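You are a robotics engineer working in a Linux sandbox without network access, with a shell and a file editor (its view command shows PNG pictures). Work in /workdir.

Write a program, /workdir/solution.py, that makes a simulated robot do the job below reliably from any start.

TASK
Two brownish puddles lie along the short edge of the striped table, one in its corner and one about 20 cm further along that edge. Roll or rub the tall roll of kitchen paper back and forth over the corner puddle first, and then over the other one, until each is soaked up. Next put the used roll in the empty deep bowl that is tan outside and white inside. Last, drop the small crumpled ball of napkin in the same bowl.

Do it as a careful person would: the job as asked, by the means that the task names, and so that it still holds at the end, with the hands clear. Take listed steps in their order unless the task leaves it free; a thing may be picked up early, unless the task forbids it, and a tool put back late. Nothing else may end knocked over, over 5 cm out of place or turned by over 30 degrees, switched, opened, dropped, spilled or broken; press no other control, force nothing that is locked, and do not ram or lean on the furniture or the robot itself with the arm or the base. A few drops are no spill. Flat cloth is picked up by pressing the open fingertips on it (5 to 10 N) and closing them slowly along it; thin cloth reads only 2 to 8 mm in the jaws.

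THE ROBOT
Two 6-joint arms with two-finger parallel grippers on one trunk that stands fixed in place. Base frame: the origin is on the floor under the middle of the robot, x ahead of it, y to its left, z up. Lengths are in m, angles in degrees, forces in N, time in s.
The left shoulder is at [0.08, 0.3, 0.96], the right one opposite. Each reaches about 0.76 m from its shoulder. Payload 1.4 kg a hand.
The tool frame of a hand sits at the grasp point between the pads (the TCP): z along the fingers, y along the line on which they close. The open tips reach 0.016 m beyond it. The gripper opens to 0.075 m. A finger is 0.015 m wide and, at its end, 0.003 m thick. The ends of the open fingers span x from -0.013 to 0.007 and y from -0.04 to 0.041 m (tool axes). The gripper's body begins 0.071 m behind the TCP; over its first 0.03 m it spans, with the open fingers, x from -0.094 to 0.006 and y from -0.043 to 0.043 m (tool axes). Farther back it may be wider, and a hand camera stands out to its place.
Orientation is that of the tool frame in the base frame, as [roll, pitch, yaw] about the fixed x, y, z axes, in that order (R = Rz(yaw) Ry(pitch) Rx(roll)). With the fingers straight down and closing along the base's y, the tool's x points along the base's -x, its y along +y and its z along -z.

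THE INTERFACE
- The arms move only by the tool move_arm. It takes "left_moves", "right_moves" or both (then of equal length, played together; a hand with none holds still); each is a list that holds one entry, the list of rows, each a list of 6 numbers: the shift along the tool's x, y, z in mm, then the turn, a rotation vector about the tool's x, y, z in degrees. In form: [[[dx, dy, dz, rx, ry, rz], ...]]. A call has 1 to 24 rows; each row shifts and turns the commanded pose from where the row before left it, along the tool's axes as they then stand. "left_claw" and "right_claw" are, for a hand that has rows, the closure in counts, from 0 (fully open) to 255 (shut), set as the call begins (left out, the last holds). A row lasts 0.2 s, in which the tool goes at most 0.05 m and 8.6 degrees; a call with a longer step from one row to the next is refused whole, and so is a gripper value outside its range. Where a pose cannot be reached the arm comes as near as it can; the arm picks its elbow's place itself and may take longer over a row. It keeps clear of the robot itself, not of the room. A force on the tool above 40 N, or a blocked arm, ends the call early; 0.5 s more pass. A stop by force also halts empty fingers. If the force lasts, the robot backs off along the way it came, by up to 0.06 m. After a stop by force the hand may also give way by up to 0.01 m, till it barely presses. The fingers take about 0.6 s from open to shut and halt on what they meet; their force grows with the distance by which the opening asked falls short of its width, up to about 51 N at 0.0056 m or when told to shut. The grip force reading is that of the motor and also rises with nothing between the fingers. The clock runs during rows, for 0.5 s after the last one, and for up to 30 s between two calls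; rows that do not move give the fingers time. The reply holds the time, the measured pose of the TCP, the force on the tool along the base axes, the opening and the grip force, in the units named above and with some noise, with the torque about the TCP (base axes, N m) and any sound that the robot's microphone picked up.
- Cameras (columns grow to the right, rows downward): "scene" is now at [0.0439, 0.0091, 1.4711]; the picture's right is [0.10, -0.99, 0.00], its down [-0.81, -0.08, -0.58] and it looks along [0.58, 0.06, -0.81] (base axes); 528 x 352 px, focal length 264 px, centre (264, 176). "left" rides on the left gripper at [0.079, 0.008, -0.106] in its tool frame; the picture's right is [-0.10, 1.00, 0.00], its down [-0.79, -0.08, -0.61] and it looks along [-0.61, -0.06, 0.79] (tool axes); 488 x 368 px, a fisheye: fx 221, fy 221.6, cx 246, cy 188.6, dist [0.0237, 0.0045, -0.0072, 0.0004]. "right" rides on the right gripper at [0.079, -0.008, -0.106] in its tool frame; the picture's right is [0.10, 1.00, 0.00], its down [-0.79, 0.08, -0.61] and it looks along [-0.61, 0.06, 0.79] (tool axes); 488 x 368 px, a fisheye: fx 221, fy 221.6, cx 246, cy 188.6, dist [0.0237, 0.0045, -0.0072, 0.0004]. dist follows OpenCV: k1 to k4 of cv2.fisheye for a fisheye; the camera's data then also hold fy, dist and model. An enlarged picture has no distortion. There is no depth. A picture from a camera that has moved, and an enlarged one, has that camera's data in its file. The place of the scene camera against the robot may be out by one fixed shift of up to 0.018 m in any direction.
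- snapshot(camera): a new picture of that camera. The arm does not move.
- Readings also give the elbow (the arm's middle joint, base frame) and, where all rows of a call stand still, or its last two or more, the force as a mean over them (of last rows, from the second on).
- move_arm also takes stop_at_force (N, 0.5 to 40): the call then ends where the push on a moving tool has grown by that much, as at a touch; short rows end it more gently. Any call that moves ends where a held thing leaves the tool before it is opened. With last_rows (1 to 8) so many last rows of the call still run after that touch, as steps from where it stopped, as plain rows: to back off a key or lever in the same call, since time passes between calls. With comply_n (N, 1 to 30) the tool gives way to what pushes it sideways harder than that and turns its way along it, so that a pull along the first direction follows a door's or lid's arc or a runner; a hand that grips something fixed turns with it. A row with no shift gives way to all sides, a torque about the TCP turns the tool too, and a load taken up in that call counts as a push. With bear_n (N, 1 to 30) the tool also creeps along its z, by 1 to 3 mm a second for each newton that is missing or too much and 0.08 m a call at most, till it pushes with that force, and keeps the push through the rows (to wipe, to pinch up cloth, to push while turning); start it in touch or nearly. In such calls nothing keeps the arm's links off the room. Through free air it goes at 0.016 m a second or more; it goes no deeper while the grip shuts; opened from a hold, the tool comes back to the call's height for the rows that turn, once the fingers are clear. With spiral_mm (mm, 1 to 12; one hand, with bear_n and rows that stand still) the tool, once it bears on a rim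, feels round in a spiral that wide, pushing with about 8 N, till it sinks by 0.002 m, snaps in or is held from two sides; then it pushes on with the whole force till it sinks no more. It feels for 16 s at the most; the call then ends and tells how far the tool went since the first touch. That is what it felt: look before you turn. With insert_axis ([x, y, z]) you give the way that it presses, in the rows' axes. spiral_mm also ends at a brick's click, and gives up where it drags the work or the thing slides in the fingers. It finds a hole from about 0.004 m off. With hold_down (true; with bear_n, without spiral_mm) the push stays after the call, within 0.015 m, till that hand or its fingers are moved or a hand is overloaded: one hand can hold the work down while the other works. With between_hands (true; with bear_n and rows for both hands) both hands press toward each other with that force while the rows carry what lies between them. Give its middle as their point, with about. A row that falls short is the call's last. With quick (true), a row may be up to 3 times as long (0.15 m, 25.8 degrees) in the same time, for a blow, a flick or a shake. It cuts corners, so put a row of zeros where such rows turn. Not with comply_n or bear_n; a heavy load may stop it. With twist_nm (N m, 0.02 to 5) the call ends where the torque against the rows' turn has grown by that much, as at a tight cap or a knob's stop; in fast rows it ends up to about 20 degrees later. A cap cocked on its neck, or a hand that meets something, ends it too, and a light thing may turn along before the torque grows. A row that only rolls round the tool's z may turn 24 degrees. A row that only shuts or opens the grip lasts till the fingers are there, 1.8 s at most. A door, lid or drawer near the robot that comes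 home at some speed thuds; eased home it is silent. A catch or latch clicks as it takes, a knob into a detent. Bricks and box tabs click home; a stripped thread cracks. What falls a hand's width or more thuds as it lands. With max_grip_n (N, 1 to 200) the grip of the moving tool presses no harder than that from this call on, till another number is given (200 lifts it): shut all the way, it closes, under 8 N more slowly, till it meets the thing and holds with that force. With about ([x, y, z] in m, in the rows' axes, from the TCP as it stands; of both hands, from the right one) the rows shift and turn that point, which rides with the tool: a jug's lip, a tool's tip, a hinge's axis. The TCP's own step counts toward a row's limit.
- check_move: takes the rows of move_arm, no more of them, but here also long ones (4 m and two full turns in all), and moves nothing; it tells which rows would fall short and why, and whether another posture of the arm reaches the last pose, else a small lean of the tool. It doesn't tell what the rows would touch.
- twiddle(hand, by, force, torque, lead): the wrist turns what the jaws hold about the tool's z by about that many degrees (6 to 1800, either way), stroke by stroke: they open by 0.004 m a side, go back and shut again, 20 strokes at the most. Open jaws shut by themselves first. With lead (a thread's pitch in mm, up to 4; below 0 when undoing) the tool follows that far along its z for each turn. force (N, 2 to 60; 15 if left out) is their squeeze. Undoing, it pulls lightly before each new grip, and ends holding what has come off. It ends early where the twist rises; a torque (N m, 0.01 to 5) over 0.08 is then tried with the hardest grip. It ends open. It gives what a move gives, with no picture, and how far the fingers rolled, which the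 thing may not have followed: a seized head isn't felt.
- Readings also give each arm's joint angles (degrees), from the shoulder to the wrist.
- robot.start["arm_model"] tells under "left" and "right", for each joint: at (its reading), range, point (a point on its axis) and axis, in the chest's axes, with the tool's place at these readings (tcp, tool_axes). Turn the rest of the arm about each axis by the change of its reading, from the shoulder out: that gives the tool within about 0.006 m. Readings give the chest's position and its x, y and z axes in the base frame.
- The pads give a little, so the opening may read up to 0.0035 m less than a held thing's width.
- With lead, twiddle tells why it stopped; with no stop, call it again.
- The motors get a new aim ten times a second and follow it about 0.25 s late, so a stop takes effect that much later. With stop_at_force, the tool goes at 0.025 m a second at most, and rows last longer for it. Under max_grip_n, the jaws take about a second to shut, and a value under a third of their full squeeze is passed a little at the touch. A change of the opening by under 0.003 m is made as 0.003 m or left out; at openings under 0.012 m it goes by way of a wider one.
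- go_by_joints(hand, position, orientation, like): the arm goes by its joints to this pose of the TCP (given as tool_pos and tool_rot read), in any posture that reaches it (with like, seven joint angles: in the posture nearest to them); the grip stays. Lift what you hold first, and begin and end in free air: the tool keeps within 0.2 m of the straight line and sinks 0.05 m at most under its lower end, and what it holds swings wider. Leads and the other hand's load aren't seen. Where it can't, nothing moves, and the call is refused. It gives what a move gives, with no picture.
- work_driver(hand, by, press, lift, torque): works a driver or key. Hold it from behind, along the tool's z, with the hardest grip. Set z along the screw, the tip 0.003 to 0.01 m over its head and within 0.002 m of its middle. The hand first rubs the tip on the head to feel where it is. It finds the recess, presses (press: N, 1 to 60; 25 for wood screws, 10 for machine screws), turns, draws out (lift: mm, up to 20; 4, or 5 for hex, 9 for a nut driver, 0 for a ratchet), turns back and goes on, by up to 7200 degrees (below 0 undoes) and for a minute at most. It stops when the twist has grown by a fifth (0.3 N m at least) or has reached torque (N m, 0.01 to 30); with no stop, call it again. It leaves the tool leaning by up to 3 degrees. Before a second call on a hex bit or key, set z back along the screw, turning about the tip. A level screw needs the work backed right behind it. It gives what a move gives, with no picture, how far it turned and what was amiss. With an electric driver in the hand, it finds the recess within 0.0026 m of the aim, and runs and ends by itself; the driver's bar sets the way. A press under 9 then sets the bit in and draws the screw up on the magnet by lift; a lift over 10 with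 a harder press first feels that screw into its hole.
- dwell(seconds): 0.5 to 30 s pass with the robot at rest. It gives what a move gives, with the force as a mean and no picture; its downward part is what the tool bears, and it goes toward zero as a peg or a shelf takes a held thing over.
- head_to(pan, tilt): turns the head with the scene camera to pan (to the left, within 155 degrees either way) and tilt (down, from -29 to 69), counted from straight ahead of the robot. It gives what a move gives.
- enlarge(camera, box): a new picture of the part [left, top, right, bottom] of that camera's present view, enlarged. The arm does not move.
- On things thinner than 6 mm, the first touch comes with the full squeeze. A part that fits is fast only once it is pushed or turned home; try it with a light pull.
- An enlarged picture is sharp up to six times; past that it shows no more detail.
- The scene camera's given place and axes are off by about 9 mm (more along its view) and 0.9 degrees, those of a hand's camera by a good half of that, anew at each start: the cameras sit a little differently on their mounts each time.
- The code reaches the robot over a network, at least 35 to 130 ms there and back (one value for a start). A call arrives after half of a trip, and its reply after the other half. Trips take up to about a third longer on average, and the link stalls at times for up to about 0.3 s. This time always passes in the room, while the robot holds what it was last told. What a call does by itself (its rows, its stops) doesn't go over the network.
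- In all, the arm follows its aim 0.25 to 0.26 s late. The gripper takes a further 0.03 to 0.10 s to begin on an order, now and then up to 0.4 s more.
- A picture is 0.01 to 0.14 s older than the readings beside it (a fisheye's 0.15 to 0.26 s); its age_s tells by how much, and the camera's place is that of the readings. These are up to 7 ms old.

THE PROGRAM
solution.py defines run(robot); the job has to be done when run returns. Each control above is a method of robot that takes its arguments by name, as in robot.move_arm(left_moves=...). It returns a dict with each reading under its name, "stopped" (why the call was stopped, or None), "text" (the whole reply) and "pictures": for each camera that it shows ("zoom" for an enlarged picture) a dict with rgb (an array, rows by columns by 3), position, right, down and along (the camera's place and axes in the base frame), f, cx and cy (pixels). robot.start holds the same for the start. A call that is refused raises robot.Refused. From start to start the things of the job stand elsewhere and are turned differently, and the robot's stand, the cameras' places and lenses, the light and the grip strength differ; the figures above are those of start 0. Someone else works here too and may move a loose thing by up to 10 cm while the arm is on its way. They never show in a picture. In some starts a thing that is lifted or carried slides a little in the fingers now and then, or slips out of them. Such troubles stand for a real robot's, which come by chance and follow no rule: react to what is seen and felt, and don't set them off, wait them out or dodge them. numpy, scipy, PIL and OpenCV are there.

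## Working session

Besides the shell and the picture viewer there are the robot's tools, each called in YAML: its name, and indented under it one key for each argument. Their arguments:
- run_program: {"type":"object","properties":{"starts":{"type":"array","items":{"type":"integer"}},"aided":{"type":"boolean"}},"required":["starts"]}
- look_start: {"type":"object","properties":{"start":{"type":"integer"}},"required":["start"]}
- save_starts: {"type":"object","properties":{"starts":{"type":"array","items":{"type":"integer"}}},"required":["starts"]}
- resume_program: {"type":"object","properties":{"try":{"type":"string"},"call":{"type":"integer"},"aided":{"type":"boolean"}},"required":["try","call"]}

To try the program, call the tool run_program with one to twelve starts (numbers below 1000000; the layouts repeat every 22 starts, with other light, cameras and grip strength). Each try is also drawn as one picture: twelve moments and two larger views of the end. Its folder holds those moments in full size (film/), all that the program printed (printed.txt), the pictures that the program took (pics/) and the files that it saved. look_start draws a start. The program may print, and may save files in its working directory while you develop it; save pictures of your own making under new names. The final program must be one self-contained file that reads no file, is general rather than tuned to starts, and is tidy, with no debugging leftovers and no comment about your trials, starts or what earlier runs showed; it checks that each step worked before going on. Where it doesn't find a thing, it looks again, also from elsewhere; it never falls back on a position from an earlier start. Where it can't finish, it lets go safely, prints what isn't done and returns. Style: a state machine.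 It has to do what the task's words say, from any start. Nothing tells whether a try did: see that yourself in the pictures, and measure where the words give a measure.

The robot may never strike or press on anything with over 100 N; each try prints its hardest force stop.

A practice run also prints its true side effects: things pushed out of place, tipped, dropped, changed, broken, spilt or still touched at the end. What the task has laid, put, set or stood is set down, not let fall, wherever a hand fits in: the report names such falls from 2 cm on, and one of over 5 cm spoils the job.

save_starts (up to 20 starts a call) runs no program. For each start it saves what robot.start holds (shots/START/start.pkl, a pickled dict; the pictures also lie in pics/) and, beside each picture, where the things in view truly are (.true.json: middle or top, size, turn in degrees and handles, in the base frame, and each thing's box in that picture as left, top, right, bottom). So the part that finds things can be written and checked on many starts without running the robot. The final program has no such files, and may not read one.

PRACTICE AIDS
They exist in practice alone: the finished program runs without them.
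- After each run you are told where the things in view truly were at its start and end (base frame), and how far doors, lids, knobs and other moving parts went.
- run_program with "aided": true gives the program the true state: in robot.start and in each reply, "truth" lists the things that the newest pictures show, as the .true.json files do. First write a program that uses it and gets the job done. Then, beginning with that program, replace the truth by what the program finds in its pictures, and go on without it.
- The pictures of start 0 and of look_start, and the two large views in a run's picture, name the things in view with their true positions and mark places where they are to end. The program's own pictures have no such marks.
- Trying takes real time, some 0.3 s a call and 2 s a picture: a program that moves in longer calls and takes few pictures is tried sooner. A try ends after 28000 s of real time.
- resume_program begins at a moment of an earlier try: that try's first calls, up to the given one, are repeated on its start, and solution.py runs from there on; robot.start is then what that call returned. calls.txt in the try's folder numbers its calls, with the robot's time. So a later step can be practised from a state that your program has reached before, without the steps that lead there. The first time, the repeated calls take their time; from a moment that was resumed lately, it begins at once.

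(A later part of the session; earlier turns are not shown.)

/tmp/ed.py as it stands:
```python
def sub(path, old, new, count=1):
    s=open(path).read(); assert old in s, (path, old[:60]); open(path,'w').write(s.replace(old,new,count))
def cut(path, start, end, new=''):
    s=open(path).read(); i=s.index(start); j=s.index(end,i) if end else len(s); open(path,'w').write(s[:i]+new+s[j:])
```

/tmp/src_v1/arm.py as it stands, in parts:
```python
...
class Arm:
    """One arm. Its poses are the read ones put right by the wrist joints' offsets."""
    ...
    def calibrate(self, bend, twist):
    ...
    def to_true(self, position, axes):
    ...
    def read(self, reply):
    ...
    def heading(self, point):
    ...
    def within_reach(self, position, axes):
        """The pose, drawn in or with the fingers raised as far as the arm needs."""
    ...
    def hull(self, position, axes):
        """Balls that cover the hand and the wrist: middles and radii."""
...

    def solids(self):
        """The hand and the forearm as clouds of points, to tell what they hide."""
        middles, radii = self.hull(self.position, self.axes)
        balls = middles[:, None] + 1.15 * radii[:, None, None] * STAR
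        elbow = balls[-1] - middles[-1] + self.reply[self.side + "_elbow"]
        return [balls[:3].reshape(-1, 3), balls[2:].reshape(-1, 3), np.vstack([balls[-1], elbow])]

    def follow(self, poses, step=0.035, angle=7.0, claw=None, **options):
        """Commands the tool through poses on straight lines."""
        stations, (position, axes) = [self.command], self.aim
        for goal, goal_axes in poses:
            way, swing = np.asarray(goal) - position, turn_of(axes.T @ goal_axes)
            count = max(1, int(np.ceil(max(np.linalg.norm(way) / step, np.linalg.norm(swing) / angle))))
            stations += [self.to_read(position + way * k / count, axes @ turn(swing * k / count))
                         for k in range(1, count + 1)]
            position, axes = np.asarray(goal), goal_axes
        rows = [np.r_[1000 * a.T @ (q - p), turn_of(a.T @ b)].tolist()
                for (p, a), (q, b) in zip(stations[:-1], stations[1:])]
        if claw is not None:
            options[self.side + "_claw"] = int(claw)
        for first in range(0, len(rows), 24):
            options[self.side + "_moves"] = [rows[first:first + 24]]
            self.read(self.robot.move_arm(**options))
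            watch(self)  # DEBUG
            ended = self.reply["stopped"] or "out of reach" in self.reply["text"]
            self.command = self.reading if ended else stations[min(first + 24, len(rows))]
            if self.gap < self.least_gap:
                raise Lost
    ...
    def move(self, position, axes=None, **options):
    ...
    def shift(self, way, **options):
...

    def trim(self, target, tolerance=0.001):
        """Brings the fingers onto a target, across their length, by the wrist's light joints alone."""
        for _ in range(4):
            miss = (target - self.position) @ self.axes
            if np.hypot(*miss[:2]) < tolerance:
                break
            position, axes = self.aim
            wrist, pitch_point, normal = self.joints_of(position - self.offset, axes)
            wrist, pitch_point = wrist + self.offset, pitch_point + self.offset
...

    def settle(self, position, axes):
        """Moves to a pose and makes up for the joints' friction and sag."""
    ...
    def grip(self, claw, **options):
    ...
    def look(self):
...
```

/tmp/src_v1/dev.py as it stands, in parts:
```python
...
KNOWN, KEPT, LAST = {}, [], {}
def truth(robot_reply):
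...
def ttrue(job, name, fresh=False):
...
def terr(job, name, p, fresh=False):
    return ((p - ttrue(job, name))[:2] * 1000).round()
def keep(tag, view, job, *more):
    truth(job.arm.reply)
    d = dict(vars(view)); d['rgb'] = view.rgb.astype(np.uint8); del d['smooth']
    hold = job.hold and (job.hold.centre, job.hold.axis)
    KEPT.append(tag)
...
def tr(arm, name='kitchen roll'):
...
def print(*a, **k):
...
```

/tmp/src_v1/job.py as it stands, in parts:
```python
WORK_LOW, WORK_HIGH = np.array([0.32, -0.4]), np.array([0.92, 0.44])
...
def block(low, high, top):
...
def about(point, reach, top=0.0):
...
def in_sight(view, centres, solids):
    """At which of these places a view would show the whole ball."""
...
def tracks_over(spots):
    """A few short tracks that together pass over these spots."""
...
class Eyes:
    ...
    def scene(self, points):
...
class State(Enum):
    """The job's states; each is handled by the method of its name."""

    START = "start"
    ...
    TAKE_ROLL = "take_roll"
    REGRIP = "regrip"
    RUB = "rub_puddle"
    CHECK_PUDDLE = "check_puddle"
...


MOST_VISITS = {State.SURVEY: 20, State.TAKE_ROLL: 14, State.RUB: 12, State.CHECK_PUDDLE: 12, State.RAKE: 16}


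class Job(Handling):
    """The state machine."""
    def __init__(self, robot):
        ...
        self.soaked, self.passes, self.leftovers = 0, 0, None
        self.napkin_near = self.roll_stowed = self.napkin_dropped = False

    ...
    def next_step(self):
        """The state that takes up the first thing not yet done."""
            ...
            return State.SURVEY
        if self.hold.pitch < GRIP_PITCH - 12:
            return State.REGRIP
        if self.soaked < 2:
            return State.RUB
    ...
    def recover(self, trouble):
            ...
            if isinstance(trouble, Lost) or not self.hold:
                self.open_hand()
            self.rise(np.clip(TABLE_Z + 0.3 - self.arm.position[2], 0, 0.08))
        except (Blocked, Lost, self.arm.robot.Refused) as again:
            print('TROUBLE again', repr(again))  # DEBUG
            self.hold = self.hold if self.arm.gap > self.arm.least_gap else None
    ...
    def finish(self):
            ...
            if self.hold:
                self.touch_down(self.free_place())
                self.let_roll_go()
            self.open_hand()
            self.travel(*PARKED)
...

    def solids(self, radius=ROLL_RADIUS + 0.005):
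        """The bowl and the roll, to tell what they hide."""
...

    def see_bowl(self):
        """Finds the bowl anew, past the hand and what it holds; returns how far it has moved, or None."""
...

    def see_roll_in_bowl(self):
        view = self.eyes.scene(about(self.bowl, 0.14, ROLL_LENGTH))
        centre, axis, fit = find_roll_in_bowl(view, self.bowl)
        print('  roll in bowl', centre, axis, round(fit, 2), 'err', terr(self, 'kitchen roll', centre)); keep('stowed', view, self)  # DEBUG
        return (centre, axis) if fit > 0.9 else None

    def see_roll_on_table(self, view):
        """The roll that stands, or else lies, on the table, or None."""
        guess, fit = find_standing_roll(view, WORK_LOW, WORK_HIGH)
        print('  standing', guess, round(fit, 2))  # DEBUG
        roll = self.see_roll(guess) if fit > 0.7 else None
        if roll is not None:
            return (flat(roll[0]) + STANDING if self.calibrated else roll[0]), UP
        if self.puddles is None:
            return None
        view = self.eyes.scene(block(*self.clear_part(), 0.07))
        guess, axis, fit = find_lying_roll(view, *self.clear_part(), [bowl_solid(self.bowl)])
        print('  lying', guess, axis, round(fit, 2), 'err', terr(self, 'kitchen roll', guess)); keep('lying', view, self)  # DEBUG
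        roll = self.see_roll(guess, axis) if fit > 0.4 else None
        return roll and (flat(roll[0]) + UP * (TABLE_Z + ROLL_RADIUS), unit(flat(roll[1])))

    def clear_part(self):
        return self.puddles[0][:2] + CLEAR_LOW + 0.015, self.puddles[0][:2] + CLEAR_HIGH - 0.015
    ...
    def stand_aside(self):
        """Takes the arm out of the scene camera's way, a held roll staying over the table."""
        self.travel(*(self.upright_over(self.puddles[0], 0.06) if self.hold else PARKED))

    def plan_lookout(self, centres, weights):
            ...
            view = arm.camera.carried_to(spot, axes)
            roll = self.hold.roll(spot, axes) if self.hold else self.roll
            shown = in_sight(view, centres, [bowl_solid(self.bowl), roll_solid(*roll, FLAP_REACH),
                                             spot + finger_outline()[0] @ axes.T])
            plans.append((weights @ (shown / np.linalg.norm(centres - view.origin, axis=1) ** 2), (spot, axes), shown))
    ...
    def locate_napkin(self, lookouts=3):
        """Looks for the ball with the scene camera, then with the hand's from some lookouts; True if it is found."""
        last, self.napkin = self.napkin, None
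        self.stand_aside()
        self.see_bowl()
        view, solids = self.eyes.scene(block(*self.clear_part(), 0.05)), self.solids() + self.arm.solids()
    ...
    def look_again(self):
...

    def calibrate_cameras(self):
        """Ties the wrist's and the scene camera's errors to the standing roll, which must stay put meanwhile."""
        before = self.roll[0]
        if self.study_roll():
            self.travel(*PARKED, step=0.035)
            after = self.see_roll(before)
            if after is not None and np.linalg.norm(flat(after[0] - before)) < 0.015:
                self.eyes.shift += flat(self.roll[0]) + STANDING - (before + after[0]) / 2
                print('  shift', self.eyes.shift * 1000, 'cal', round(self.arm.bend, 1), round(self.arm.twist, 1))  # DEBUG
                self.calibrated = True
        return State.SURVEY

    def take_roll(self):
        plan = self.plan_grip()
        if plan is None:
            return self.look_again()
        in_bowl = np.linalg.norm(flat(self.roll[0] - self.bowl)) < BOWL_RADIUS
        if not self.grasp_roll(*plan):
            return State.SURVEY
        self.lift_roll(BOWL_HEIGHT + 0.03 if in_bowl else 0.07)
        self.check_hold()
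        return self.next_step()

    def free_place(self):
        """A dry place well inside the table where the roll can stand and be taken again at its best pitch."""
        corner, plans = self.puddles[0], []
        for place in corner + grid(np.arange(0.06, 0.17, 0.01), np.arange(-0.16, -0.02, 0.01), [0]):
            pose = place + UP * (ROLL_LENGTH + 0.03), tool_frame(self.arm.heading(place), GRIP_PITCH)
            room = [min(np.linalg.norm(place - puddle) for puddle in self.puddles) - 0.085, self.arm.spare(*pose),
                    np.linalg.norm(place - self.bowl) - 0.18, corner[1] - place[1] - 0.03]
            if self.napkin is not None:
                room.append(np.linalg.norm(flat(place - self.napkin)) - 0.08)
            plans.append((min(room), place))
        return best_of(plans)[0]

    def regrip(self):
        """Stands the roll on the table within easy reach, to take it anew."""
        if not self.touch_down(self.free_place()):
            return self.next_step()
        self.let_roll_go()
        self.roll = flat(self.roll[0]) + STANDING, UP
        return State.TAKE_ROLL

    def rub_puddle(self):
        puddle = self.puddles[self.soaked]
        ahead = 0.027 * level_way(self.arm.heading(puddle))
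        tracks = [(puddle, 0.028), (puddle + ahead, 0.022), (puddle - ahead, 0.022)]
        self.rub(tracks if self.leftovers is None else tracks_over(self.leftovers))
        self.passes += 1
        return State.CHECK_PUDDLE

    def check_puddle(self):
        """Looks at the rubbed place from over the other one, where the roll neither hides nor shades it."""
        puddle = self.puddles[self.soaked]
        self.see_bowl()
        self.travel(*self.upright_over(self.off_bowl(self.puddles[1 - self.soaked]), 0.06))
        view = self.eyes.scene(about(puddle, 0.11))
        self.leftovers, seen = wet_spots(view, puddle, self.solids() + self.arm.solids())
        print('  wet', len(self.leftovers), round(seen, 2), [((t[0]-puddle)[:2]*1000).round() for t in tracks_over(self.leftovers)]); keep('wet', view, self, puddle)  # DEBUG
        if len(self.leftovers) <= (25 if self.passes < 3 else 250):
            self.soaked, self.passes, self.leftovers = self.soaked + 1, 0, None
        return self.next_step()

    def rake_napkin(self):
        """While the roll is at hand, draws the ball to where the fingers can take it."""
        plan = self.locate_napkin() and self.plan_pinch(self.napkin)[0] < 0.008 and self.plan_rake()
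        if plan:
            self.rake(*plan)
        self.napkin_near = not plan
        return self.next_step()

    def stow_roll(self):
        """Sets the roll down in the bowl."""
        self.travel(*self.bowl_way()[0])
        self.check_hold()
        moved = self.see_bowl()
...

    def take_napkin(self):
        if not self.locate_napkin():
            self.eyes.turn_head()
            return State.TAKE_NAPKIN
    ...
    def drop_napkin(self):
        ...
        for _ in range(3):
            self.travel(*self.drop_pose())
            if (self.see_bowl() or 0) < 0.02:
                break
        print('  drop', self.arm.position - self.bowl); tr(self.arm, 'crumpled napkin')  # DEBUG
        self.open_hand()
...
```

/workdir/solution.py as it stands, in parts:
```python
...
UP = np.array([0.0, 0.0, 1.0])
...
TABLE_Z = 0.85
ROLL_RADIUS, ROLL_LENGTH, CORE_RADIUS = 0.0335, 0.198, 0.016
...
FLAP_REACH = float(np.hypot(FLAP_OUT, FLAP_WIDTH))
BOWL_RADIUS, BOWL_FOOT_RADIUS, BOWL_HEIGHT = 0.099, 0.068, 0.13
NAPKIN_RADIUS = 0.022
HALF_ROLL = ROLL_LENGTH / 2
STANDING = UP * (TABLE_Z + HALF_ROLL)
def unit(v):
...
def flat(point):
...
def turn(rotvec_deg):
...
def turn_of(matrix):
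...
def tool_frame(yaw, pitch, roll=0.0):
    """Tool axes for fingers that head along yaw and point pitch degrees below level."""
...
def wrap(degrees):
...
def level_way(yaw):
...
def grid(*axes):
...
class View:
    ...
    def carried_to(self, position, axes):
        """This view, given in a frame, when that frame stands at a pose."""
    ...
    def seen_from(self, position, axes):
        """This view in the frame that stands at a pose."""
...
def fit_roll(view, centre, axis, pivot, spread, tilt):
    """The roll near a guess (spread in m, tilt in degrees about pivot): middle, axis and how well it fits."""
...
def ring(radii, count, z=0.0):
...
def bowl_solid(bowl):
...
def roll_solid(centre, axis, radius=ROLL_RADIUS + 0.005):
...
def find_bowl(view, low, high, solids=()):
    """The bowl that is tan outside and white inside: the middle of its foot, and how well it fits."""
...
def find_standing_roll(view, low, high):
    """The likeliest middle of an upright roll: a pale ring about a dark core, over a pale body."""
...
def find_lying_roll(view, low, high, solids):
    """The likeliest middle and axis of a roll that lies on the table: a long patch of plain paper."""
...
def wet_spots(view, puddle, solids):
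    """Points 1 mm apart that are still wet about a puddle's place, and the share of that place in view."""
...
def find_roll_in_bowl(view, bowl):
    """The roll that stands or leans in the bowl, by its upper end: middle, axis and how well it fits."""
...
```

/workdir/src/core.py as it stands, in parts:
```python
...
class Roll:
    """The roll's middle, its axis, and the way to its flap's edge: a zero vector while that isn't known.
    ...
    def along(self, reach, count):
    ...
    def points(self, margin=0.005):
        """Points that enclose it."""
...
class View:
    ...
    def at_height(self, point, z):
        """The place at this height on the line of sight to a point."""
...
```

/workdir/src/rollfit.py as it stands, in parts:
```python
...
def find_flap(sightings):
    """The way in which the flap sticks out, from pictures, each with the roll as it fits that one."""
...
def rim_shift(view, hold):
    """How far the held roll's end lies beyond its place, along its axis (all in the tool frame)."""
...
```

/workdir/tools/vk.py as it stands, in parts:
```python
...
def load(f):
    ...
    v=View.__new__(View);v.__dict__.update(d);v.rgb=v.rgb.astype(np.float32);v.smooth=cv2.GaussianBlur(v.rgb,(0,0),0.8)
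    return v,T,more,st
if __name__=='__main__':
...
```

```bash
cd /workdir/src; cat > hands.py <<'E'


GRIP_PITCH, GRIP_DEPTH = 28, 0.017
PARKED = np.array([0.33, 0.42, 1.08]), tool_frame(25, 50)
# The clear part of the table, counted from the corner puddle, and the height of what stands around it.
CLEAR_LOW, CLEAR_HIGH, CLUTTER_HEIGHT = np.array([-0.09, -0.485]), np.array([0.43, 0.07]), 0.11


def bowl_distance(points, bowl):
    """How far points lie from the bowl's wall."""
    local = np.stack([np.linalg.norm(points[..., :2] - bowl[:2], axis=-1) - BOWL_FOOT_RADIUS,
                      points[..., 2] - TABLE_Z], -1)
    wall = np.array([BOWL_RADIUS - BOWL_FOOT_RADIUS, BOWL_HEIGHT])
    return np.linalg.norm(local - np.clip(local @ wall / (wall @ wall), 0, 1)[..., None] * wall, axis=-1)


def room_in_bowl(points, bowl):
    """How far points lie inside the bowl's wall, or inside a funnel over its rim."""
    radius = np.interp(points[..., 2] - TABLE_Z, [0, BOWL_HEIGHT, 1], [BOWL_FOOT_RADIUS, BOWL_RADIUS, 1])
    return radius - 0.003 - np.linalg.norm(points[..., :2] - bowl[:2], axis=-1)


def roll_frame(yaw, lean=0.0):
    """Axes of a roll whose top leans back, against yaw."""
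    return turn([0, 0, yaw]) @ turn([0, -lean, 0])


def best_of(plans):
    """Of plans that each begin with their merit, the rest of the best one."""
    return max(plans, key=lambda plan: plan[0])[1:]


class Handling:
    """The left arm's moves among the things on the table."""

    def __init__(self, robot):
        self.arm = Arm(robot, "left")
        self.bowl = self.napkin = self.puddles = None
        self.roll = None  # the roll while it is out of the hand
        self.hold = None  # the roll while it is held, in the tool frame
        self.wrist_sightings, self.roll_sighting = [], None

    @property
    def held(self):
        return self.hold.carried_to(self.arm.position, self.arm.axes)

    @property
    def hold_pitch(self):
        """The hand's pitch at which the held roll hangs upright."""
        return np.degrees(np.arctan2(-self.hold.axis[2], -self.hold.axis[0]))

    @property
    def firm(self):
        """Whether the roll sits at the right angle and deep enough in the fingers to work with."""
        depth = self.hold.end @ self.hold.axis + 0.008
        return abs(self.hold_pitch - GRIP_PITCH) < 9 and abs(depth - GRIP_DEPTH - 0.003) < 0.0095

    def carry_pose(self, place, height, frame):
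        """The pose that brings the held roll's foot over place, its lowest point at this height above the table."""
        axis = self.hold.axis
        left = unit(np.array([0.0, 1.0, 0.0]) - axis * axis[1])
        axes = frame @ np.array([np.cross(left, axis), left, axis])
        position = place - axes @ (self.hold.centre - axis * HALF_ROLL)
        return position + UP * (height - self.hold.carried_to(position, axes).lowest), axes

    def upright_over(self, place, height, aside=0.0):
        return self.carry_pose(place, height, roll_frame(self.arm.heading(place) + aside))

    def clearance(self, position, axes, ignore=()):
        """The least room between the hand, with the roll if it holds it, and the things around."""
        middles, radii = self.arm.hull(position, axes)
        room = [middles[:, 2] - radii - TABLE_Z + 0.012]
        if self.hold and "roll" not in ignore:
            roll = self.hold.carried_to(position, axes)
            middles = np.vstack([middles, roll.along(0.085, 7), roll.flap_edge])
            radii = np.r_[radii, [ROLL_RADIUS + 0.003] * 7, [0.002] * 7]
        if self.roll and "roll" not in ignore:
            room.append(self.roll.distance(middles) - radii)
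        if self.bowl is not None:
            room.append(bowl_distance(middles, self.bowl) - radii)
        if self.napkin is not None and "napkin" not in ignore:
            room.append(np.linalg.norm(middles - self.napkin, axis=1) - radii - NAPKIN_RADIUS)
        if self.puddles is not None:
            x, y, z = (middles - self.puddles[0]).T
            room.append(np.maximum(np.minimum(CLEAR_HIGH[0] - x, y - CLEAR_LOW[1]), z - CLUTTER_HEIGHT) + 0.02 - radii)
        return np.concatenate(room).min()

    def path_room(self, poses):
        """The least room on the straight way through these poses; below 0 also where the arm doesn't reach."""
        room = 1.0
        for (a, a_axes), (b, b_axes) in zip(poses[:-1], poses[1:]):
            swing = turn_of(a_axes.T @ b_axes)
            for share in np.linspace(0, 1, 2 + int(np.linalg.norm(b - a) / 0.02 + np.linalg.norm(swing) / 8))[1:]:
                pose = a + share * (b - a), a_axes @ turn(share * swing)
                room = min(room, self.clearance(*pose), 0.04 + 10 * self.arm.spare(*pose))
                if self.hold:
                    room = min(room, self.hold.carried_to(*pose).lowest)
        return room

    def travel(self, position, axes, step=0.025):
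        """Goes to a pose by the plainest way that keeps clear of things."""
        arm = self.arm
        start, goal = arm.aim, arm.within_reach(position, axes)

        def drawn(pose, back, up):
            return arm.within_reach(pose[0] - back * level_way(arm.heading(pose[0])) + up * UP, pose[1])

        ways = [[goal]]
        for back, up in ((0, 0.04), (0.05, 0.02), (0.04, 0.08), (0.12, 0.05), (0.08, 0.15), (0.16, 0.15)):
            ways += [[drawn(goal, back, up), goal], [drawn(start, back, up), goal],
                     [drawn(start, back, up), drawn(goal, back, up), goal]]
        wanted = min(0.04, self.path_room([start, start]), self.path_room([goal, goal])) - 0.004
        rooms = []
        for way in ways:
            rooms.append(self.path_room([start] + way))
            if rooms[-1] >= wanted:
                break
        if max(rooms) < max(wanted - 0.005, 0.01): print('  tight way', round(max(rooms), 3), round(wanted, 3))  # DEBUG
        arm.follow(ways[int(np.argmax(rooms))], step=step)

    def rise(self, height, way=UP):
        arm = self.arm
        arm.move(*arm.within_reach(arm.position + height * way, arm.axes), step=0.012)

    def sink(self, depth, up=UP, step=0.004):
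        """Moves the hand against up by depth; returns True as soon as it bears on something."""
        arm, stalled = self.arm, 0
        goal = arm.position @ up - depth
        while arm.position @ up > goal + 0.0015:
            before = arm.position
            arm.shift(-step * up)
            stalled = stalled + 1 if (before - arm.position) @ up < 0.45 * step else 0
            if stalled == 2:
                return True
        return False

    def close_on(self, least_gap, most_gap):
        """Shuts the fingers; whether they hold something of this width, which is watched from then on."""
        self.arm.grip(255)
        holds = least_gap < self.arm.gap < most_gap
        self.arm.least_gap = least_gap if holds else -1.0
        return holds

    def open_hand(self):
        self.hold, self.arm.least_gap = None, -1.0
        self.arm.grip(0)

    def calibrate_wrist(self, roll):
        """Finds the wrist's offsets from sightings of the roll, which stands upright on the table."""
        arm = self.arm
        self.wrist_sightings.append((arm.reading, roll.seen_from(arm.position, arm.axes)))

        def misses(offsets):
            arm.calibrate(*offsets)
            rolls = [seen.carried_to(*arm.to_true(*reading)) for reading, seen in self.wrist_sightings]
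            return np.ravel([[(r.centre[2] - STANDING[2]) / 0.002, *np.degrees(r.axis[:2]) / 1.5] for r in rolls])

        arm.calibrate(*least_squares(misses, [arm.bend, arm.twist], loss="soft_l1").x)
        centre = self.wrist_sightings[-1][1].carried_to(arm.position, arm.axes).centre
        self.roll = Roll(flat(centre) + STANDING, UP)

    def study_roll(self):
        """Looks at the standing roll with the hand's camera; False if it isn't where it was thought to be."""
        arm = self.arm
        for distance, height, pitch in ((0.15, 0.07, 35), (0.11, 0.06, 27)):
            centre = self.roll.centre
            yaw = arm.heading(centre)
            distance = min(distance, np.linalg.norm((centre - arm.base)[:2]) - 0.28)
            self.travel(centre - distance * level_way(yaw) + height * UP, tool_frame(yaw, pitch), step=0.03)
            spread, tilt = (0.008, 2) if self.wrist_sightings else (0.02, 4)
            view = arm.look()
            keep('study', view, self, self.roll, arm.position, spread, tilt)  # DEBUG
            roll, fit = fit_roll(view, self.roll, arm.position, spread, tilt)
            print('  study', roll.centre, np.degrees(roll.axis[:2]), round(fit, 2))  # DEBUG
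            if fit < 0.22:
                return False
            self.calibrate_wrist(roll)
        return True

    def plan_grip(self):
        """The best grip on an end of the roll, short of its flap, or None.

        Returns the roll with its axis toward that end, the hand's pose, and its offset before it closes in."""
        lying, plans = self.roll.axis[2] < 0.3, []
        grips = [(pitch, 0) for pitch in range(-14, 61 if lying else GRIP_PITCH + 1, 2)]
        grips += [(pitch, 180) for pitch in range(20, 61, 4) if lying]
        for axis in [self.roll.axis, -self.roll.axis][:1 + lying]:
            roll = Roll(self.roll.centre, axis)
            ahead = level_way(self.arm.heading(roll.end)) - UP * (1 - axis[2])
            ahead = unit(ahead - axis * (axis @ ahead))
            for aside, (pitch, spin), past in product(range(-60, 61, 12), grips, (0.002, -0.004)):
                frame = np.column_stack([ahead, np.cross(axis, ahead), axis]) @ turn([0, 0, aside])
                lift = (0.007 - past * np.sin(np.radians(pitch))) / np.cos(np.radians(pitch)) - GRIP_DEPTH
                point, axes = roll.end + frame @ [past, 0, lift], frame @ tool_frame(0, pitch, spin)
                hover = frame @ ([-0.06, 0, 0] if lying else [0, 0, 0.04])
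                spare = min(self.arm.spare(point + share * hover, axes) for share in (0, 0.75))
                if spare < -0.01:
                    continue
                room = min(self.clearance(point + share * hover, axes, ["roll"]) for share in (0, 1))
                merit = (8000 * (min(spare, 0.002) + min(room, 0.015)) + 2000 * past
                         - abs(pitch - GRIP_PITCH) - 0.3 * (abs(aside) * (not lying) + spin))
                if room > 0.003:
                    plans.append((merit, roll, point, axes, hover))
        return best_of(plans) if plans else None

    def grasp_roll(self, roll, point, axes, hover):
        """Brings the open fingers over the roll's end under the hand camera's eye and shuts them."""
        arm, standing, sightings = self.arm, roll.axis[2] == 1, [self.roll_sighting]
        print('  plan', roll.axis, axes[:, 2], 'pitch', round(np.degrees(np.arctan2(-roll.axis @ axes[:, 2], -roll.axis @ axes[:, 0]))), 'spare', round(arm.spare(point, axes), 3))  # DEBUG
        self.travel(point + 1.3 * hover - 0.05 * axes[:, 2], axes)
        for back in (0.05, 0.0):
            arm.settle(*arm.within_reach(point + hover - back * axes[:, 2], axes))
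            view = arm.look()
            keep('near', view, self, roll, roll.end, 0.004, 1 if standing else 4)  # DEBUG
            seen, fit = fit_roll(view, roll, roll.end, 0.004, 1 if standing else 4)
            print('  near', seen.end, np.degrees(seen.axis - roll.axis), round(fit, 2))  # DEBUG
            if fit < 0.18:
                return False
            swing = np.eye(3) if standing else turn(np.degrees(np.cross(roll.axis, seen.axis)))
            point, axes, hover = seen.end + swing @ (point - roll.end), swing @ axes, swing @ hover
            roll = Roll(seen.end - swing @ roll.axis * HALF_ROLL, swing @ roll.axis)
            sightings.append((view, seen))
        if standing:
            roll = Roll(roll.centre, UP, find_flap(sightings))
            print('  flap err', tflap(self, roll))  # DEBUG
        up = unit(hover)
        arm.shift(point + 0.65 * hover - arm.position, step=0.008)
        arm.trim(point + 0.65 * hover)
        self.sink(0.32 * hover @ up, up)
        arm.trim(point + up * ((arm.position - point) @ up))
        self.sink((arm.position - point) @ up, up)
        print('  sunk', ((arm.position - point) * 1000).round(1)); tr(arm)  # DEBUG
        if (arm.position - point) @ up > 0.009 or not self.close_on(0.035, 0.07):
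            self.open_hand()
            self.rise(1.25, hover)
            return False
        self.hold, self.roll = roll.seen_from(arm.position, arm.axes), None
        print('  hold', (self.hold.centre*1000).round(1), arm.gap)  # DEBUG
        return True

    def check_hold(self):
        """Sees with the hand's camera whether the roll has slid in the fingers; True if it sits firmly."""
        view = self.arm.look()
        keep('hold', view, self)  # DEBUG
        slide = rim_shift(view.seen_from(self.arm.position, self.arm.axes), self.hold)
        self.hold.centre = self.hold.centre + slide * self.hold.axis
        print('  check hold', round(slide * 1000), 'pitch', round(self.hold_pitch), 'depth', round(1000 * self.hold.end @ self.hold.axis + 8), self.firm, 'err', ((self.held.centre - ttrue(self, 'kitchen roll')) * 1000).round())  # DEBUG
        return self.firm

    def lift_roll(self, height=0.06):
        self.rise(height - self.held.lowest)

    def touch_down(self, place, aside=0.0):
        """From above a place, brings the held roll upright onto the table."""
        self.arm.move(*self.upright_over(place, 0.024, aside), step=0.01)
        return self.sink(0.05)

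    def let_roll_go(self):
        self.arm.shift(0.004 * UP)
        self.roll = self.held
        self.open_hand()
        self.rise(0.07)

    def plan_laying(self):
        """The pose that lays the held roll, level as it is, crosswise and near."""
        arm, roll, plans = self.arm, self.held, []
        for x, y, yaw in grid(np.arange(0.03, 0.2, 0.03), np.arange(-0.24, 0.0, 0.04), np.arange(-90, 91, 10)):
            swing = turn([0, 0, yaw])
            end = flat(self.puddles[0]) + [x, y, roll.end[2]]
            pose = end + swing @ (arm.position - roll.end), swing @ arm.axes
            ends = self.hold.carried_to(*pose).along(HALF_ROLL, 2)
            inside = np.min(np.minimum((ends - self.puddles[0])[:, 0] - 0.02, -(ends - self.puddles[0])[:, 1]))
            room = min(inside + 0.02, self.clearance(*pose), arm.spare(*pose) + 0.015, 0.02)
            plans.append((10 * room - np.linalg.norm((ends - arm.base)[:, :2], axis=1).max(), *pose))
        return best_of(plans)

    def rub(self, tracks):
        """Rubs the roll's foot back and forth across the fingers, on tracks given by middle and half length."""
        arm, first = self.arm, self.off_bowl(tracks[0][0])
        self.travel(*self.upright_over(first, 0.05))
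        if not self.check_hold():
            return False
        touched = self.touch_down(first)
        if touched:
            frame, height = roll_frame(arm.heading(first)), self.hold.carried_to(*arm.aim).lowest
            print('  touched', round(self.held.lowest, 4), round(height, 4))  # DEBUG
            for middle, half in tracks:
                ends = [middle + frame[:, 1] * half * side for side in (0, 1, -1, 1, -1, 0)]
                arm.follow([self.carry_pose(self.off_bowl(end), height, frame) for end in ends], step=0.012)
        self.lift_roll()
        return touched

    def off_bowl(self, place):
        """The place, moved out to where an upright roll stays clear of the bowl."""
        way = flat(place - self.bowl)
        return place + unit(way) * max(0.0, BOWL_RADIUS + ROLL_RADIUS + 0.012 - np.linalg.norm(way))

    def plan_pinch(self, ball):
        """The room that the arm has to spare when it takes the ball, and its best pose for that."""
        plans, ignore = [], ["napkin", "roll"] if self.hold else ["napkin"]
        for aside, pitch in grid([0, -15, 15, -30, 30, -45, 45, -60], np.arange(42, 71, 4)):
            yaw = self.arm.heading(ball) + aside
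            point, axes = flat(ball) - 0.005 * level_way(yaw) + UP * (TABLE_Z + 0.022), tool_frame(yaw, pitch)
            poses = [(point + rise * UP, axes) for rise in (0.004, 0.04)]
            margin = min(min(self.arm.spare(*pose), self.clearance(*pose, ignore) - 0.006) for pose in poses)
            plans.append((min(margin, 0.012) + 2e-5 * (pitch - 0.5 * abs(aside)), margin, point, axes))
        return best_of(plans)

    def rake_pose(self, ball, pull, gap, aside):
        """The pose that sets the roll's foot behind the ball, as upright as the reach allows."""
        for lean in range(0, 52, 3):
            frame = roll_frame(self.arm.heading(ball) + aside, lean)
            axis = frame[:, 2]
            normal = unit(pull - UP * (pull @ axis) / axis[2])
            on_axis = ball - normal * (ROLL_RADIUS + NAPKIN_RADIUS + gap)
            foot = on_axis + axis * (TABLE_Z + 0.011 + ROLL_RADIUS * np.hypot(*axis[:2]) - on_axis[2]) / axis[2]
            position, axes = self.carry_pose(foot, 0.011, frame)
            if self.arm.spare(position + 0.03 * UP, axes) > 0.004:
                break
        position, axes = self.arm.within_reach(position, axes)
        body = Roll(self.hold.centre, self.hold.axis)
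        while body.carried_to(position, axes).distance(ball) < NAPKIN_RADIUS - 0.004:
            position = position + 0.002 * UP
        return position, axes

    def plan_rake(self):
        """The poses of the best short pull on the ball that keeps clear of the bowl, and where it leaves the ball."""
        ball, plans = self.napkin, []
        now = self.plan_pinch(ball)[0]
        for veer, length in grid([0, 20, 40, 60, 80], [0.035, 0.06]):
            pull = level_way(self.arm.heading(ball) + 180 - veer)
            after = ball + pull * length
            gain = min(self.plan_pinch(after)[0], 0.014) - now
            apart = min(np.linalg.norm(flat(after - self.bowl)), 0.2)
            for aside in (0, -15, -30, -45):
                poses = [self.rake_pose(ball + pull * length * share, pull, 0.014 * (share == 0), aside)
                         for share in np.linspace(0, 1, 4)]
                room = min(self.clearance(*pose, ["napkin"]) for pose in poses)
                perch = self.hold.carried_to(*poses[0]).lowest
                merit = min(room, 0.045) + 0.5 * gain + 0.3 * apart - 2 * perch + 2e-5 * (aside - veer) - 0.01 * length
                if room > 0.012 and gain > 0:
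                    plans.append((merit, poses, after, (veer, length, aside, room, perch, gain)))
        if plans: print('  rake', np.round(best_of(plans)[2], 3))  # DEBUG
        return best_of(plans)[:2] if plans else None

    def rake(self, poses, after):
        """Draws the ball nearer with the roll's foot."""
        arm, (position, axes), planned = self.arm, poses[0], self.hold.centre
        self.travel(position + 0.06 * UP, axes)
        if not self.check_hold():
            return
        poses = [(point + frame @ (planned - self.hold.centre), frame) for point, frame in poses]
        position = poses[0][0]
        arm.settle(position + 0.03 * UP, axes)
        arm.shift(-0.02 * UP, step=0.008)
        arm.trim(position)
        for (old, old_axes), (new, new_axes) in zip(poses[:-1], poses[1:]):
            arm.move(arm.aim[0] + new - old, new_axes @ old_axes.T @ arm.aim[1], step=0.006, angle=3)
            arm.trim(new, 0.003)
        self.napkin = after
        self.lift_roll(0.07)

    def stow_pose(self, height):
        """The pose in which the held roll, its foot at this height, and the hand have most room at the bowl."""
        plans, offsets = [], np.vstack([np.zeros(3), ring([0.008, 0.016, 0.024], 12)])
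        for lean in range(0, 46, 3):
            position, axes = self.carry_pose(self.bowl, height, roll_frame(self.arm.heading(self.bowl), lean))
            points, (middles, radii) = self.hold.carried_to(position, axes).points(0), self.arm.hull(position, axes)
            rooms = np.minimum(room_in_bowl(points + offsets[:, None], self.bowl).min(1),
                               (bowl_distance(middles + offsets[:, None], self.bowl) - radii).min(1))
            for offset, room in zip(offsets, rooms):
                short = min(self.arm.spare(position + offset + 0.015 * UP, axes) - 0.006, 0)
                merit = min(room, 0.03) + 5 * short - 1e-4 * lean - 0.2 * np.linalg.norm(offset)
                plans.append((merit, position + offset, axes, (lean, *(1000 * offset[:2]), 1000 * room, 1000 * short)))
        if height < 0.01: print('  stow', np.round(best_of(plans)[2]))  # DEBUG
        return best_of(plans)[:2]

    def lower_into_bowl(self, most):
        """Lowers the roll till it bears; where that is higher than most, draws it out again and returns False."""
        arm = self.arm
        poses = [self.stow_pose(height) for height in (0.15, 0.11, 0.07, 0.005)]
        poses[-1:] = [(poses[-1][0] + rise * UP, poses[-1][1]) for rise in (0.04, 0.024)]
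        for pose in poses:
            arm.glide(*pose)
            print('     off', ((self.held.along(HALF_ROLL, 2) - self.hold.carried_to(*pose).along(HALF_ROLL, 2)) * 1000).round().ravel())  # DEBUG
        rests = self.sink(0.045) and self.held.lowest < most
        print('  in bowl', rests, round(self.held.lowest, 3), 'err', ((self.held.centre - ttrue(self, 'kitchen roll')) * 1000).round())  # DEBUG
        if not rests:
            arm.follow(poses[2::-1], step=0.008)
        return rests

    def pinch_napkin(self):
        """From above the ball, lowers the fingers round it and shuts them."""
        arm = self.arm
        _, point, axes = self.plan_pinch(self.napkin)
        arm.settle(*arm.within_reach(point + 0.04 * UP, axes))
        arm.shift(-0.018 * UP, step=0.008)
        if self.sink(arm.position[2] - point[2]):
            point = flat(point) + UP * arm.position[2]
        arm.trim(point, 0.002)
        tr(arm, 'crumpled napkin')  # DEBUG
        pinched = self.close_on(0.006, 0.06)
        if pinched:
            self.napkin = None
        else:
            self.open_hand()
        self.rise(0.08)
        return pinched

    def drop_pose(self):
        """The pose from which the ball falls into the freest part of the bowl."""
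        plans = []
        for spot in self.bowl + ring([0.03, 0.045, 0.06], 18):
            shaft = spot + np.outer([0.09, 0.13, 0.17], UP)
            free = min(self.roll.distance(shaft).min(), room_in_bowl(shaft[1], self.bowl))
            for height, pitch in grid([0.16, 0.19, 0.23], np.arange(0, 51, 10)):
                point, axes = spot + height * UP, tool_frame(self.arm.heading(spot), pitch)
                room, spare = self.clearance(point, axes), self.arm.spare(point, axes)
                merit = 10 * min(spare, 0.004) + 2 * min(room, 0.012) + 0.3 * min(room, 0.03) + free - 0.1 * height
                plans.append((merit, point, axes, (free, room, spare, pitch)))
        print('  drop plan', np.round(best_of(plans)[2], 3))  # DEBUG
        return best_of(plans)[:2]
E
python3 - <<'E'
exec(open('/tmp/ed.py').read())
sub('arm.py','    def trim(self','''    def glide(self, position, axes):
        """Moves slowly to a pose, aiming beside it by as much as the tool now trails its command."""
        aim, aim_axes = self.aim
        self.move(position + flat(aim - self.position), aim_axes @ self.axes.T @ axes, step=0.01, angle=3)

    def trim(self''')
sub('dev.py',"hold = job.hold and (job.hold.centre, job.hold.axis)","hold = job.hold and vars(job.hold)\n    more = [('Roll', vars(m)) if isinstance(m, Roll) else m for m in more]")
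sub('dev.py',"def keep(","def tflap(job, roll):\n    truth(job.arm.reply); t = KNOWN.get('kitchen roll')\n    return t and (round(wrap(np.degrees(np.arctan2(roll.flap[1], roll.flap[0])) - t['yaw'] + 47)), round(wrap(t['yaw'] - 47 - job.arm.heading(roll.centre))))\ndef keep(")
sub('../tools/vk.py',"    return v,T,more,st","    more=[Roll(**m[1]) if isinstance(m,tuple) and len(m)==2 and isinstance(m[0],str) else m for m in more]\n    return v,T,more,st")
sub('job.py','    REGRIP = "regrip"\n','    LAY_ROLL = "lay_roll"\n    REGRIP = "regrip"\n')
cut('job.py','MOST_VISITS = ','class Job(','''MOST_VISITS = {State.SURVEY: 36, State.TAKE_ROLL: 24, State.REGRIP: 16, State.RUB: 16, State.CHECK_PUDDLE: 12,
               State.RAKE: 20, State.STOW_ROLL: 10}
SIDE_ON = -40  # the hand's turn at which the scene camera sees the held roll from the side


''')
sub('job.py','        self.napkin_near = self.roll_stowed','        self.stow_tries = 0\n        self.napkin_near = self.roll_stowed')
sub('job.py','''        if self.hold.pitch < GRIP_PITCH - 12:
            return State.REGRIP
''','''        if not self.firm:
            return State.REGRIP
''')
sub('job.py','''                self.touch_down(self.free_place())
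                self.let_roll_go()
''','''                self.regrip()
''')
cut('job.py','    def solids(self, radius','    def see_bowl(','''    def solids(self):
        """The bowl and the roll, to tell what they hide."""
        roll = self.held if self.hold else self.roll
        return [bowl_solid(self.bowl)] + ([roll.points()] if roll else [])

    def see_roll(self, guess):
        """The roll that stands or lies near a guess, as the scene camera sees it closely, or None."""
        view, standing = self.eyes.scene(guess.points(0.032)), guess.axis[2] == 1
        roll, fit = fit_roll(view, guess, guess.centre, 0.015, 0.7 if standing else 6)
        self.roll_sighting = view, roll
        centre = view.at_height(roll.centre, TABLE_Z + (HALF_ROLL if standing else ROLL_RADIUS))
        print('  see roll', centre, roll.axis, round(fit, 2), 'err', terr(self, 'kitchen roll', centre)); keep('roll', view, self, guess, guess.centre, 0.015, 0.7 if standing else 6)  # DEBUG
        return Roll(centre, UP if standing else unit(flat(roll.axis))) if fit > 0.2 else None

    def see_hold(self):
        """Sees from the side whether the roll has swung in the fingers, and then how deep it sits."""
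        arm, held = self.arm, self.held
        view = self.eyes.scene(held.points(0.04))
        roll, fit = fit_roll(view, held, arm.position, 0.005, 8)
        axis = unit(np.cross(np.cross(roll.axis, roll.centre - view.origin), arm.axes[:, 1])) @ arm.axes
        swing = np.degrees(np.arcsin(np.cross(self.hold.axis, axis * np.sign(axis @ self.hold.axis))[1]))
        print('  see hold', round(swing, 1), round(fit, 2)); keep('side', view, self, held, arm.position, 0.005, 8)  # DEBUG
        if fit > 0.15 and abs(swing) > 4:
            self.hold = self.hold.carried_to(np.zeros(3), turn([0, swing, 0]))
        return self.check_hold()

''')
cut('job.py','    def see_roll_in_bowl(','    def clear_part(','''    def see_roll_in_bowl(self):
        view = self.eyes.scene(about(self.bowl, 0.14, ROLL_LENGTH))
        roll, fit = find_roll_in_bowl(view, self.bowl)
        self.roll_sighting = view, roll
        print('  roll in bowl', roll.centre, roll.axis, round(fit, 2), 'err', terr(self, 'kitchen roll', roll.centre)); keep('stowed', view, self)  # DEBUG
        return Roll(roll.centre, roll.axis, self.roll.flap if self.roll else roll.flap) if fit > 0.9 else None

    def see_roll_on_table(self, view):
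        """The roll that stands, or else lies, on the table, or None."""
        guess, fit = find_standing_roll(view, WORK_LOW, WORK_HIGH)
        print('  standing', guess.centre, round(fit, 2))  # DEBUG
        roll = self.see_roll(guess) if fit > 0.7 else None
        if roll or self.puddles is None:
            return roll
        view = self.eyes.scene(block(*self.clear_part(), 0.07))
        guess, fit = find_lying_roll(view, *self.clear_part(), [bowl_solid(self.bowl)])
        print('  lying', guess.centre, guess.axis, round(fit, 2), 'err', terr(self, 'kitchen roll', guess.centre)); keep('lying', view, self)  # DEBUG
        return self.see_roll(guess) if fit > 0.4 else None

''')
sub('job.py','self.upright_over(self.puddles[0], 0.06) if self.hold else PARKED','self.upright_over(self.puddles[0], 0.05, SIDE_ON) if self.hold else PARKED')
sub('job.py','''            roll = self.hold.roll(spot, axes) if self.hold else self.roll
            shown = in_sight(view, centres, [bowl_solid(self.bowl), roll_solid(*roll, FLAP_REACH),
''','''            roll = self.hold.carried_to(spot, axes) if self.hold else self.roll
            shown = in_sight(view, centres, [bowl_solid(self.bowl), roll.points(0.015),
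''')
sub('job.py','''        last, self.napkin = self.napkin, None
        self.stand_aside()
''','''        last, self.napkin = self.napkin, None
''')
cut('job.py','    def calibrate_cameras(','    def free_place(','''    def calibrate_cameras(self):
        """Takes the scene camera's height from the bowl's size, and its place from the roll as the hand sees it."""
        view = self.eyes.scene(about(self.bowl, 0.14, BOWL_HEIGHT))
        bowl, _ = find_bowl(view, self.bowl[:2] - 0.04, self.bowl[:2] + 0.04, depth=0.015)
        self.eyes.shift[2] += TABLE_Z - bowl[2]
        before = self.see_roll(self.roll)
        if before and self.study_roll():
            self.travel(*PARKED, step=0.035)
            after = self.see_roll(before)
            if after and np.linalg.norm(after.centre - before.centre) < 0.01:
                self.eyes.shift += self.roll.centre - (before.centre + after.centre) / 2
                print('  shift', self.eyes.shift * 1000, 'cal', round(self.arm.bend, 1), round(self.arm.twist, 1))  # DEBUG
                self.calibrated = True
        return State.SURVEY

    def take_roll(self):
        roll, plan = self.roll, self.plan_grip()
        if plan is None:
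            return self.look_again()
        if not self.grasp_roll(*plan):
            return State.SURVEY
        self.lift_roll(0.05 + BOWL_HEIGHT * (np.linalg.norm(flat(roll.centre - self.bowl)) < BOWL_RADIUS))
        if abs(self.hold_pitch) > 42:
            return State.LAY_ROLL
        return self.next_step() if roll.axis[2] == 1 else State.REGRIP

    def lay_roll(self):
        """Lays a fallen roll, which could only be taken the wrong way round, where it can be taken rightly."""
        self.travel(*self.plan_laying(), step=0.015)
        self.sink(0.08)
        self.let_roll_go()
        return State.SURVEY

''')
cut('job.py','    def regrip(','    def take_napkin(','''    def regrip(self):
        """Stands the roll on the table within easy reach, to take it anew."""
        place = self.free_place()
        self.travel(*self.upright_over(place, 0.05, SIDE_ON))
        self.see_hold()
        if not self.touch_down(place, SIDE_ON):
            return State.REGRIP
        self.let_roll_go()
        return State.SURVEY

    def rub_puddle(self):
        puddle = self.puddles[self.soaked]
        ahead = 0.027 * level_way(self.arm.heading(puddle))
        tracks = [(puddle, 0.028), (puddle + ahead, 0.022), (puddle - ahead, 0.022)]
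        if not self.rub(tracks if self.leftovers is None else tracks_over(self.leftovers)):
            return self.next_step()
        self.passes += 1
        return State.CHECK_PUDDLE

    def check_puddle(self):
        """Looks at the rubbed place from over the other one, where the roll neither hides nor shades it."""
        puddle = self.puddles[self.soaked]
        self.see_bowl()
        self.travel(*self.upright_over(self.off_bowl(self.puddles[1 - self.soaked]), 0.05))
        view = self.eyes.scene(about(puddle, 0.11))
        self.leftovers, seen = wet_spots(view, puddle, self.solids() + self.arm.solids())
        print('  wet', len(self.leftovers), round(seen, 2), [((t[0]-puddle)[:2]*1000).round() for t in tracks_over(self.leftovers)]); keep('wet', view, self, puddle)  # DEBUG
        if len(self.leftovers) <= (25 if self.passes < 3 else 250):
            self.soaked, self.passes, self.leftovers = self.soaked + 1, 0, None
        return self.next_step()

    def rake_napkin(self):
        """While the roll is at hand, draws the ball to where the fingers can take it."""
        self.stand_aside()
        if not self.see_hold():
            return State.REGRIP
        plan = self.locate_napkin() and self.plan_pinch(self.napkin)[0] < 0.008 and self.plan_rake()
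        if plan:
            self.rake(*plan)
        self.napkin_near = not plan
        return self.next_step()

    def stow_roll(self):
        """Sets the roll down in the bowl."""
        self.travel(*self.stow_pose(0.17))
        moved = self.see_bowl()
        if moved is None:
            self.stand_aside()
            self.see_bowl()
        if moved is None or moved > 0.015 or not self.check_hold():
            return self.next_step()
        self.stow_tries += 1
        if not self.lower_into_bowl(0.022 if self.stow_tries == 1 else 0.045):
            return State.REGRIP
        self.let_roll_go()
        return State.SURVEY

''')
sub('job.py','''    def take_napkin(self):
        if not self.locate''','''    def take_napkin(self):
        self.stand_aside()
        if not self.locate''')
sub('job.py','''            self.travel(*self.drop_pose())
            if (self.see_bowl() or 0) < 0.02:
                break
''','''            pose = self.drop_pose()
            self.travel(*pose)
            self.arm.trim(pose[0], 0.003)
            if (self.see_bowl() or 0) < 0.02:
                break
''')
sub('job.py','''        self.open_hand()
        self.travel(*PARKED)
        after''','''        self.open_hand()
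        self.rise(0.04)
        self.travel(*PARKED)
        after''')
E
cd ..; tools/b.sh; grep -n "roll_solid\|lowest_of\|hold\.roll\|hold\.pose\|hold\.pitch" solution.py
```

```text
(no output)
```

run_program:
  starts: [12,105,103,17]
  aided: true

```text
start 12: the program ran to its end; ended at 698 s after 579 calls; force stops 0; side effects: kitchen roll on the floor; picture: runs/021_start12/film.png
truly, at the start (base frame, m): kitchen roll middle [0.727, 0.164, 0.949], turned -162.0 degrees; enamel bowl middle [0.59, -0.23, 0.915], turned -90.0 degrees; crumpled napkin middle [0.752, -0.033, 0.87], turned 48.0 degrees; dough crate middle [0.675, -0.495, 0.896], turned -86.0 degrees; dough crate lid middle [0.675, -0.495, 0.945], turned -86.0 degrees; striped cloth middle [0.678, -0.49, 0.946], its own corners [[0.447, -0.337, 0.933], [0.483, -0.67, 0.925], [0.893, -0.639, 0.928], [0.864, -0.323, 0.908]], 92% lying open
truly, at the end (base frame, m): kitchen roll middle [0.302, 0.006, 0.06], turned 69.0 degrees; enamel bowl middle [0.59, -0.23, 0.915], turned -90.0 degrees; crumpled napkin middle [0.752, -0.033, 0.87], turned 48.0 degrees; dough crate middle [0.675, -0.495, 0.896], turned -86.0 degrees; dough crate lid middle [0.675, -0.495, 0.945], turned -86.0 degrees; striped cloth middle [0.678, -0.49, 0.946], its own corners [[0.447, -0.337, 0.933], [0.483, -0.67, 0.925], [0.893, -0.639, 0.928], [0.864, -0.323, 0.908]], 92% lying open
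truly, parts that move: red storage box latch turns from 0 (shut) to 80 (open) degrees: -0 at the start, -0 to -0 on the way, -0 at the end; red storage box lid turns from 0 (shut) to 110 (open) degrees: -0 at the start, -0 to -0 on the way, -0 at the end

start 105: the program ran to its end; ended at 474 s after 421 calls; force stops 0; side effects: none; picture: runs/021_start105/film.png
truly, at the start (base frame, m): kitchen roll middle [0.709, -0.011, 0.949], turned 28.0 degrees; enamel bowl middle [0.54, -0.23, 0.915], turned -90.0 degrees; crumpled napkin middle [0.692, -0.106, 0.87], turned -149.0 degrees; dough crate middle [0.625, -0.495, 0.896], turned -86.0 degrees; dough crate lid middle [0.625, -0.495, 0.945], turned -86.0 degrees; striped cloth middle [0.628, -0.49, 0.946], its own corners [[0.397, -0.337, 0.933], [0.433, -0.67, 0.925], [0.843, -0.639, 0.928], [0.814, -0.323, 0.907]], 92% lying open
truly, at the end (base frame, m): kitchen roll middle [0.538, -0.241, 0.953], turned 160.0 degrees; enamel bowl middle [0.54, -0.23, 0.915], turned -90.0 degrees; crumpled napkin middle [0.55, -0.177, 0.873], turned -156.0 degrees; dough crate middle [0.625, -0.495, 0.896], turned -86.0 degrees; dough crate lid middle [0.625, -0.495, 0.945], turned -86.0 degrees; striped cloth middle [0.628, -0.49, 0.946], its own corners [[0.397, -0.337, 0.933], [0.433, -0.67, 0.925], [0.843, -0.639, 0.928], [0.814, -0.323, 0.907]], 92% lying open
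truly, parts that move: red storage box latch turns from 0 (shut) to 80 (open) degrees: -0 at the start, -0 to -0 on the way, -0 at the end; red storage box lid turns from 0 (shut) to 110 (open) degrees: -0 at the start, -0 to -0 on the way, -0 at the end

start 103: the program ran to its end; ended at 188 s after 162 calls; force stops 0; side effects: none; picture: runs/021_start103/film.png
truly, at the start (base frame, m): kitchen roll middle [0.68, 0.068, 0.949], turned -152.0 degrees; enamel bowl middle [0.49, -0.18, 0.915], turned -90.0 degrees; crumpled napkin middle [0.672, -0.03, 0.87], turned -34.0 degrees; striped cloth middle [0.578, -0.44, 0.946], its own corners [[0.347, -0.287, 0.933], [0.383, -0.62, 0.925], [0.793, -0.589, 0.928], [0.764, -0.273, 0.908]], 92% lying open; dough crate middle [0.575, -0.445, 0.896], turned -86.0 degrees
truly, at the end (base frame, m): kitchen roll middle [0.495, -0.184, 0.953], turned 167.0 degrees; enamel bowl middle [0.49, -0.18, 0.915], turned -90.0 degrees; crumpled napkin middle [0.512, -0.133, 0.878], turned -73.0 degrees; striped cloth middle [0.578, -0.44, 0.946], its own corners [[0.347, -0.287, 0.933], [0.383, -0.62, 0.925], [0.793, -0.589, 0.928], [0.764, -0.273, 0.908]], 92% lying open; dough crate middle [0.575, -0.445, 0.896], turned -86.0 degrees
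truly, parts that move: red storage box latch turns from 0 (shut) to 80 (open) degrees: -0 at the start, -0 to -0 on the way, -0 at the end; red storage box lid turns from 0 (shut) to 110 (open) degrees: -0 at the start, -0 to -0 on the way, -0 at the end

start 17: the program ran to its end; ended at 442 s after 404 calls; force stops 0; side effects: none; picture: runs/021_start17/film.png
truly, at the start (base frame, m): kitchen roll middle [0.709, -0.011, 0.949], turned 28.0 degrees; enamel bowl middle [0.54, -0.23, 0.915], turned -90.0 degrees; crumpled napkin middle [0.692, -0.106, 0.87], turned -149.0 degrees; dough crate middle [0.625, -0.495, 0.896], turned -86.0 degrees; dough crate lid middle [0.625, -0.495, 0.945], turned -86.0 degrees; striped cloth middle [0.628, -0.49, 0.946], its own corners [[0.397, -0.337, 0.933], [0.433, -0.67, 0.925], [0.843, -0.639, 0.928], [0.814, -0.323, 0.907]], 92% lying open
truly, at the end (base frame, m): kitchen roll middle [0.553, -0.23, 0.953], turned -161.0 degrees; enamel bowl middle [0.54, -0.23, 0.915], turned -90.0 degrees; dough crate middle [0.625, -0.495, 0.896], turned -86.0 degrees; dough crate lid middle [0.625, -0.495, 0.945], turned -86.0 degrees; striped cloth middle [0.628, -0.49, 0.946], its own corners [[0.397, -0.337, 0.933], [0.433, -0.67, 0.925], [0.843, -0.639, 0.928], [0.814, -0.323, 0.907]], 92% lying open
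truly, parts that move: red storage box latch turns from 0 (shut) to 80 (open) degrees: -0 at the start, -0 to -0 on the way, -0 at the end; red storage box lid turns from 0 (shut) to 110 (open) degrees: -0 at the start, -0 to -0 on the way, -0 at the end
```

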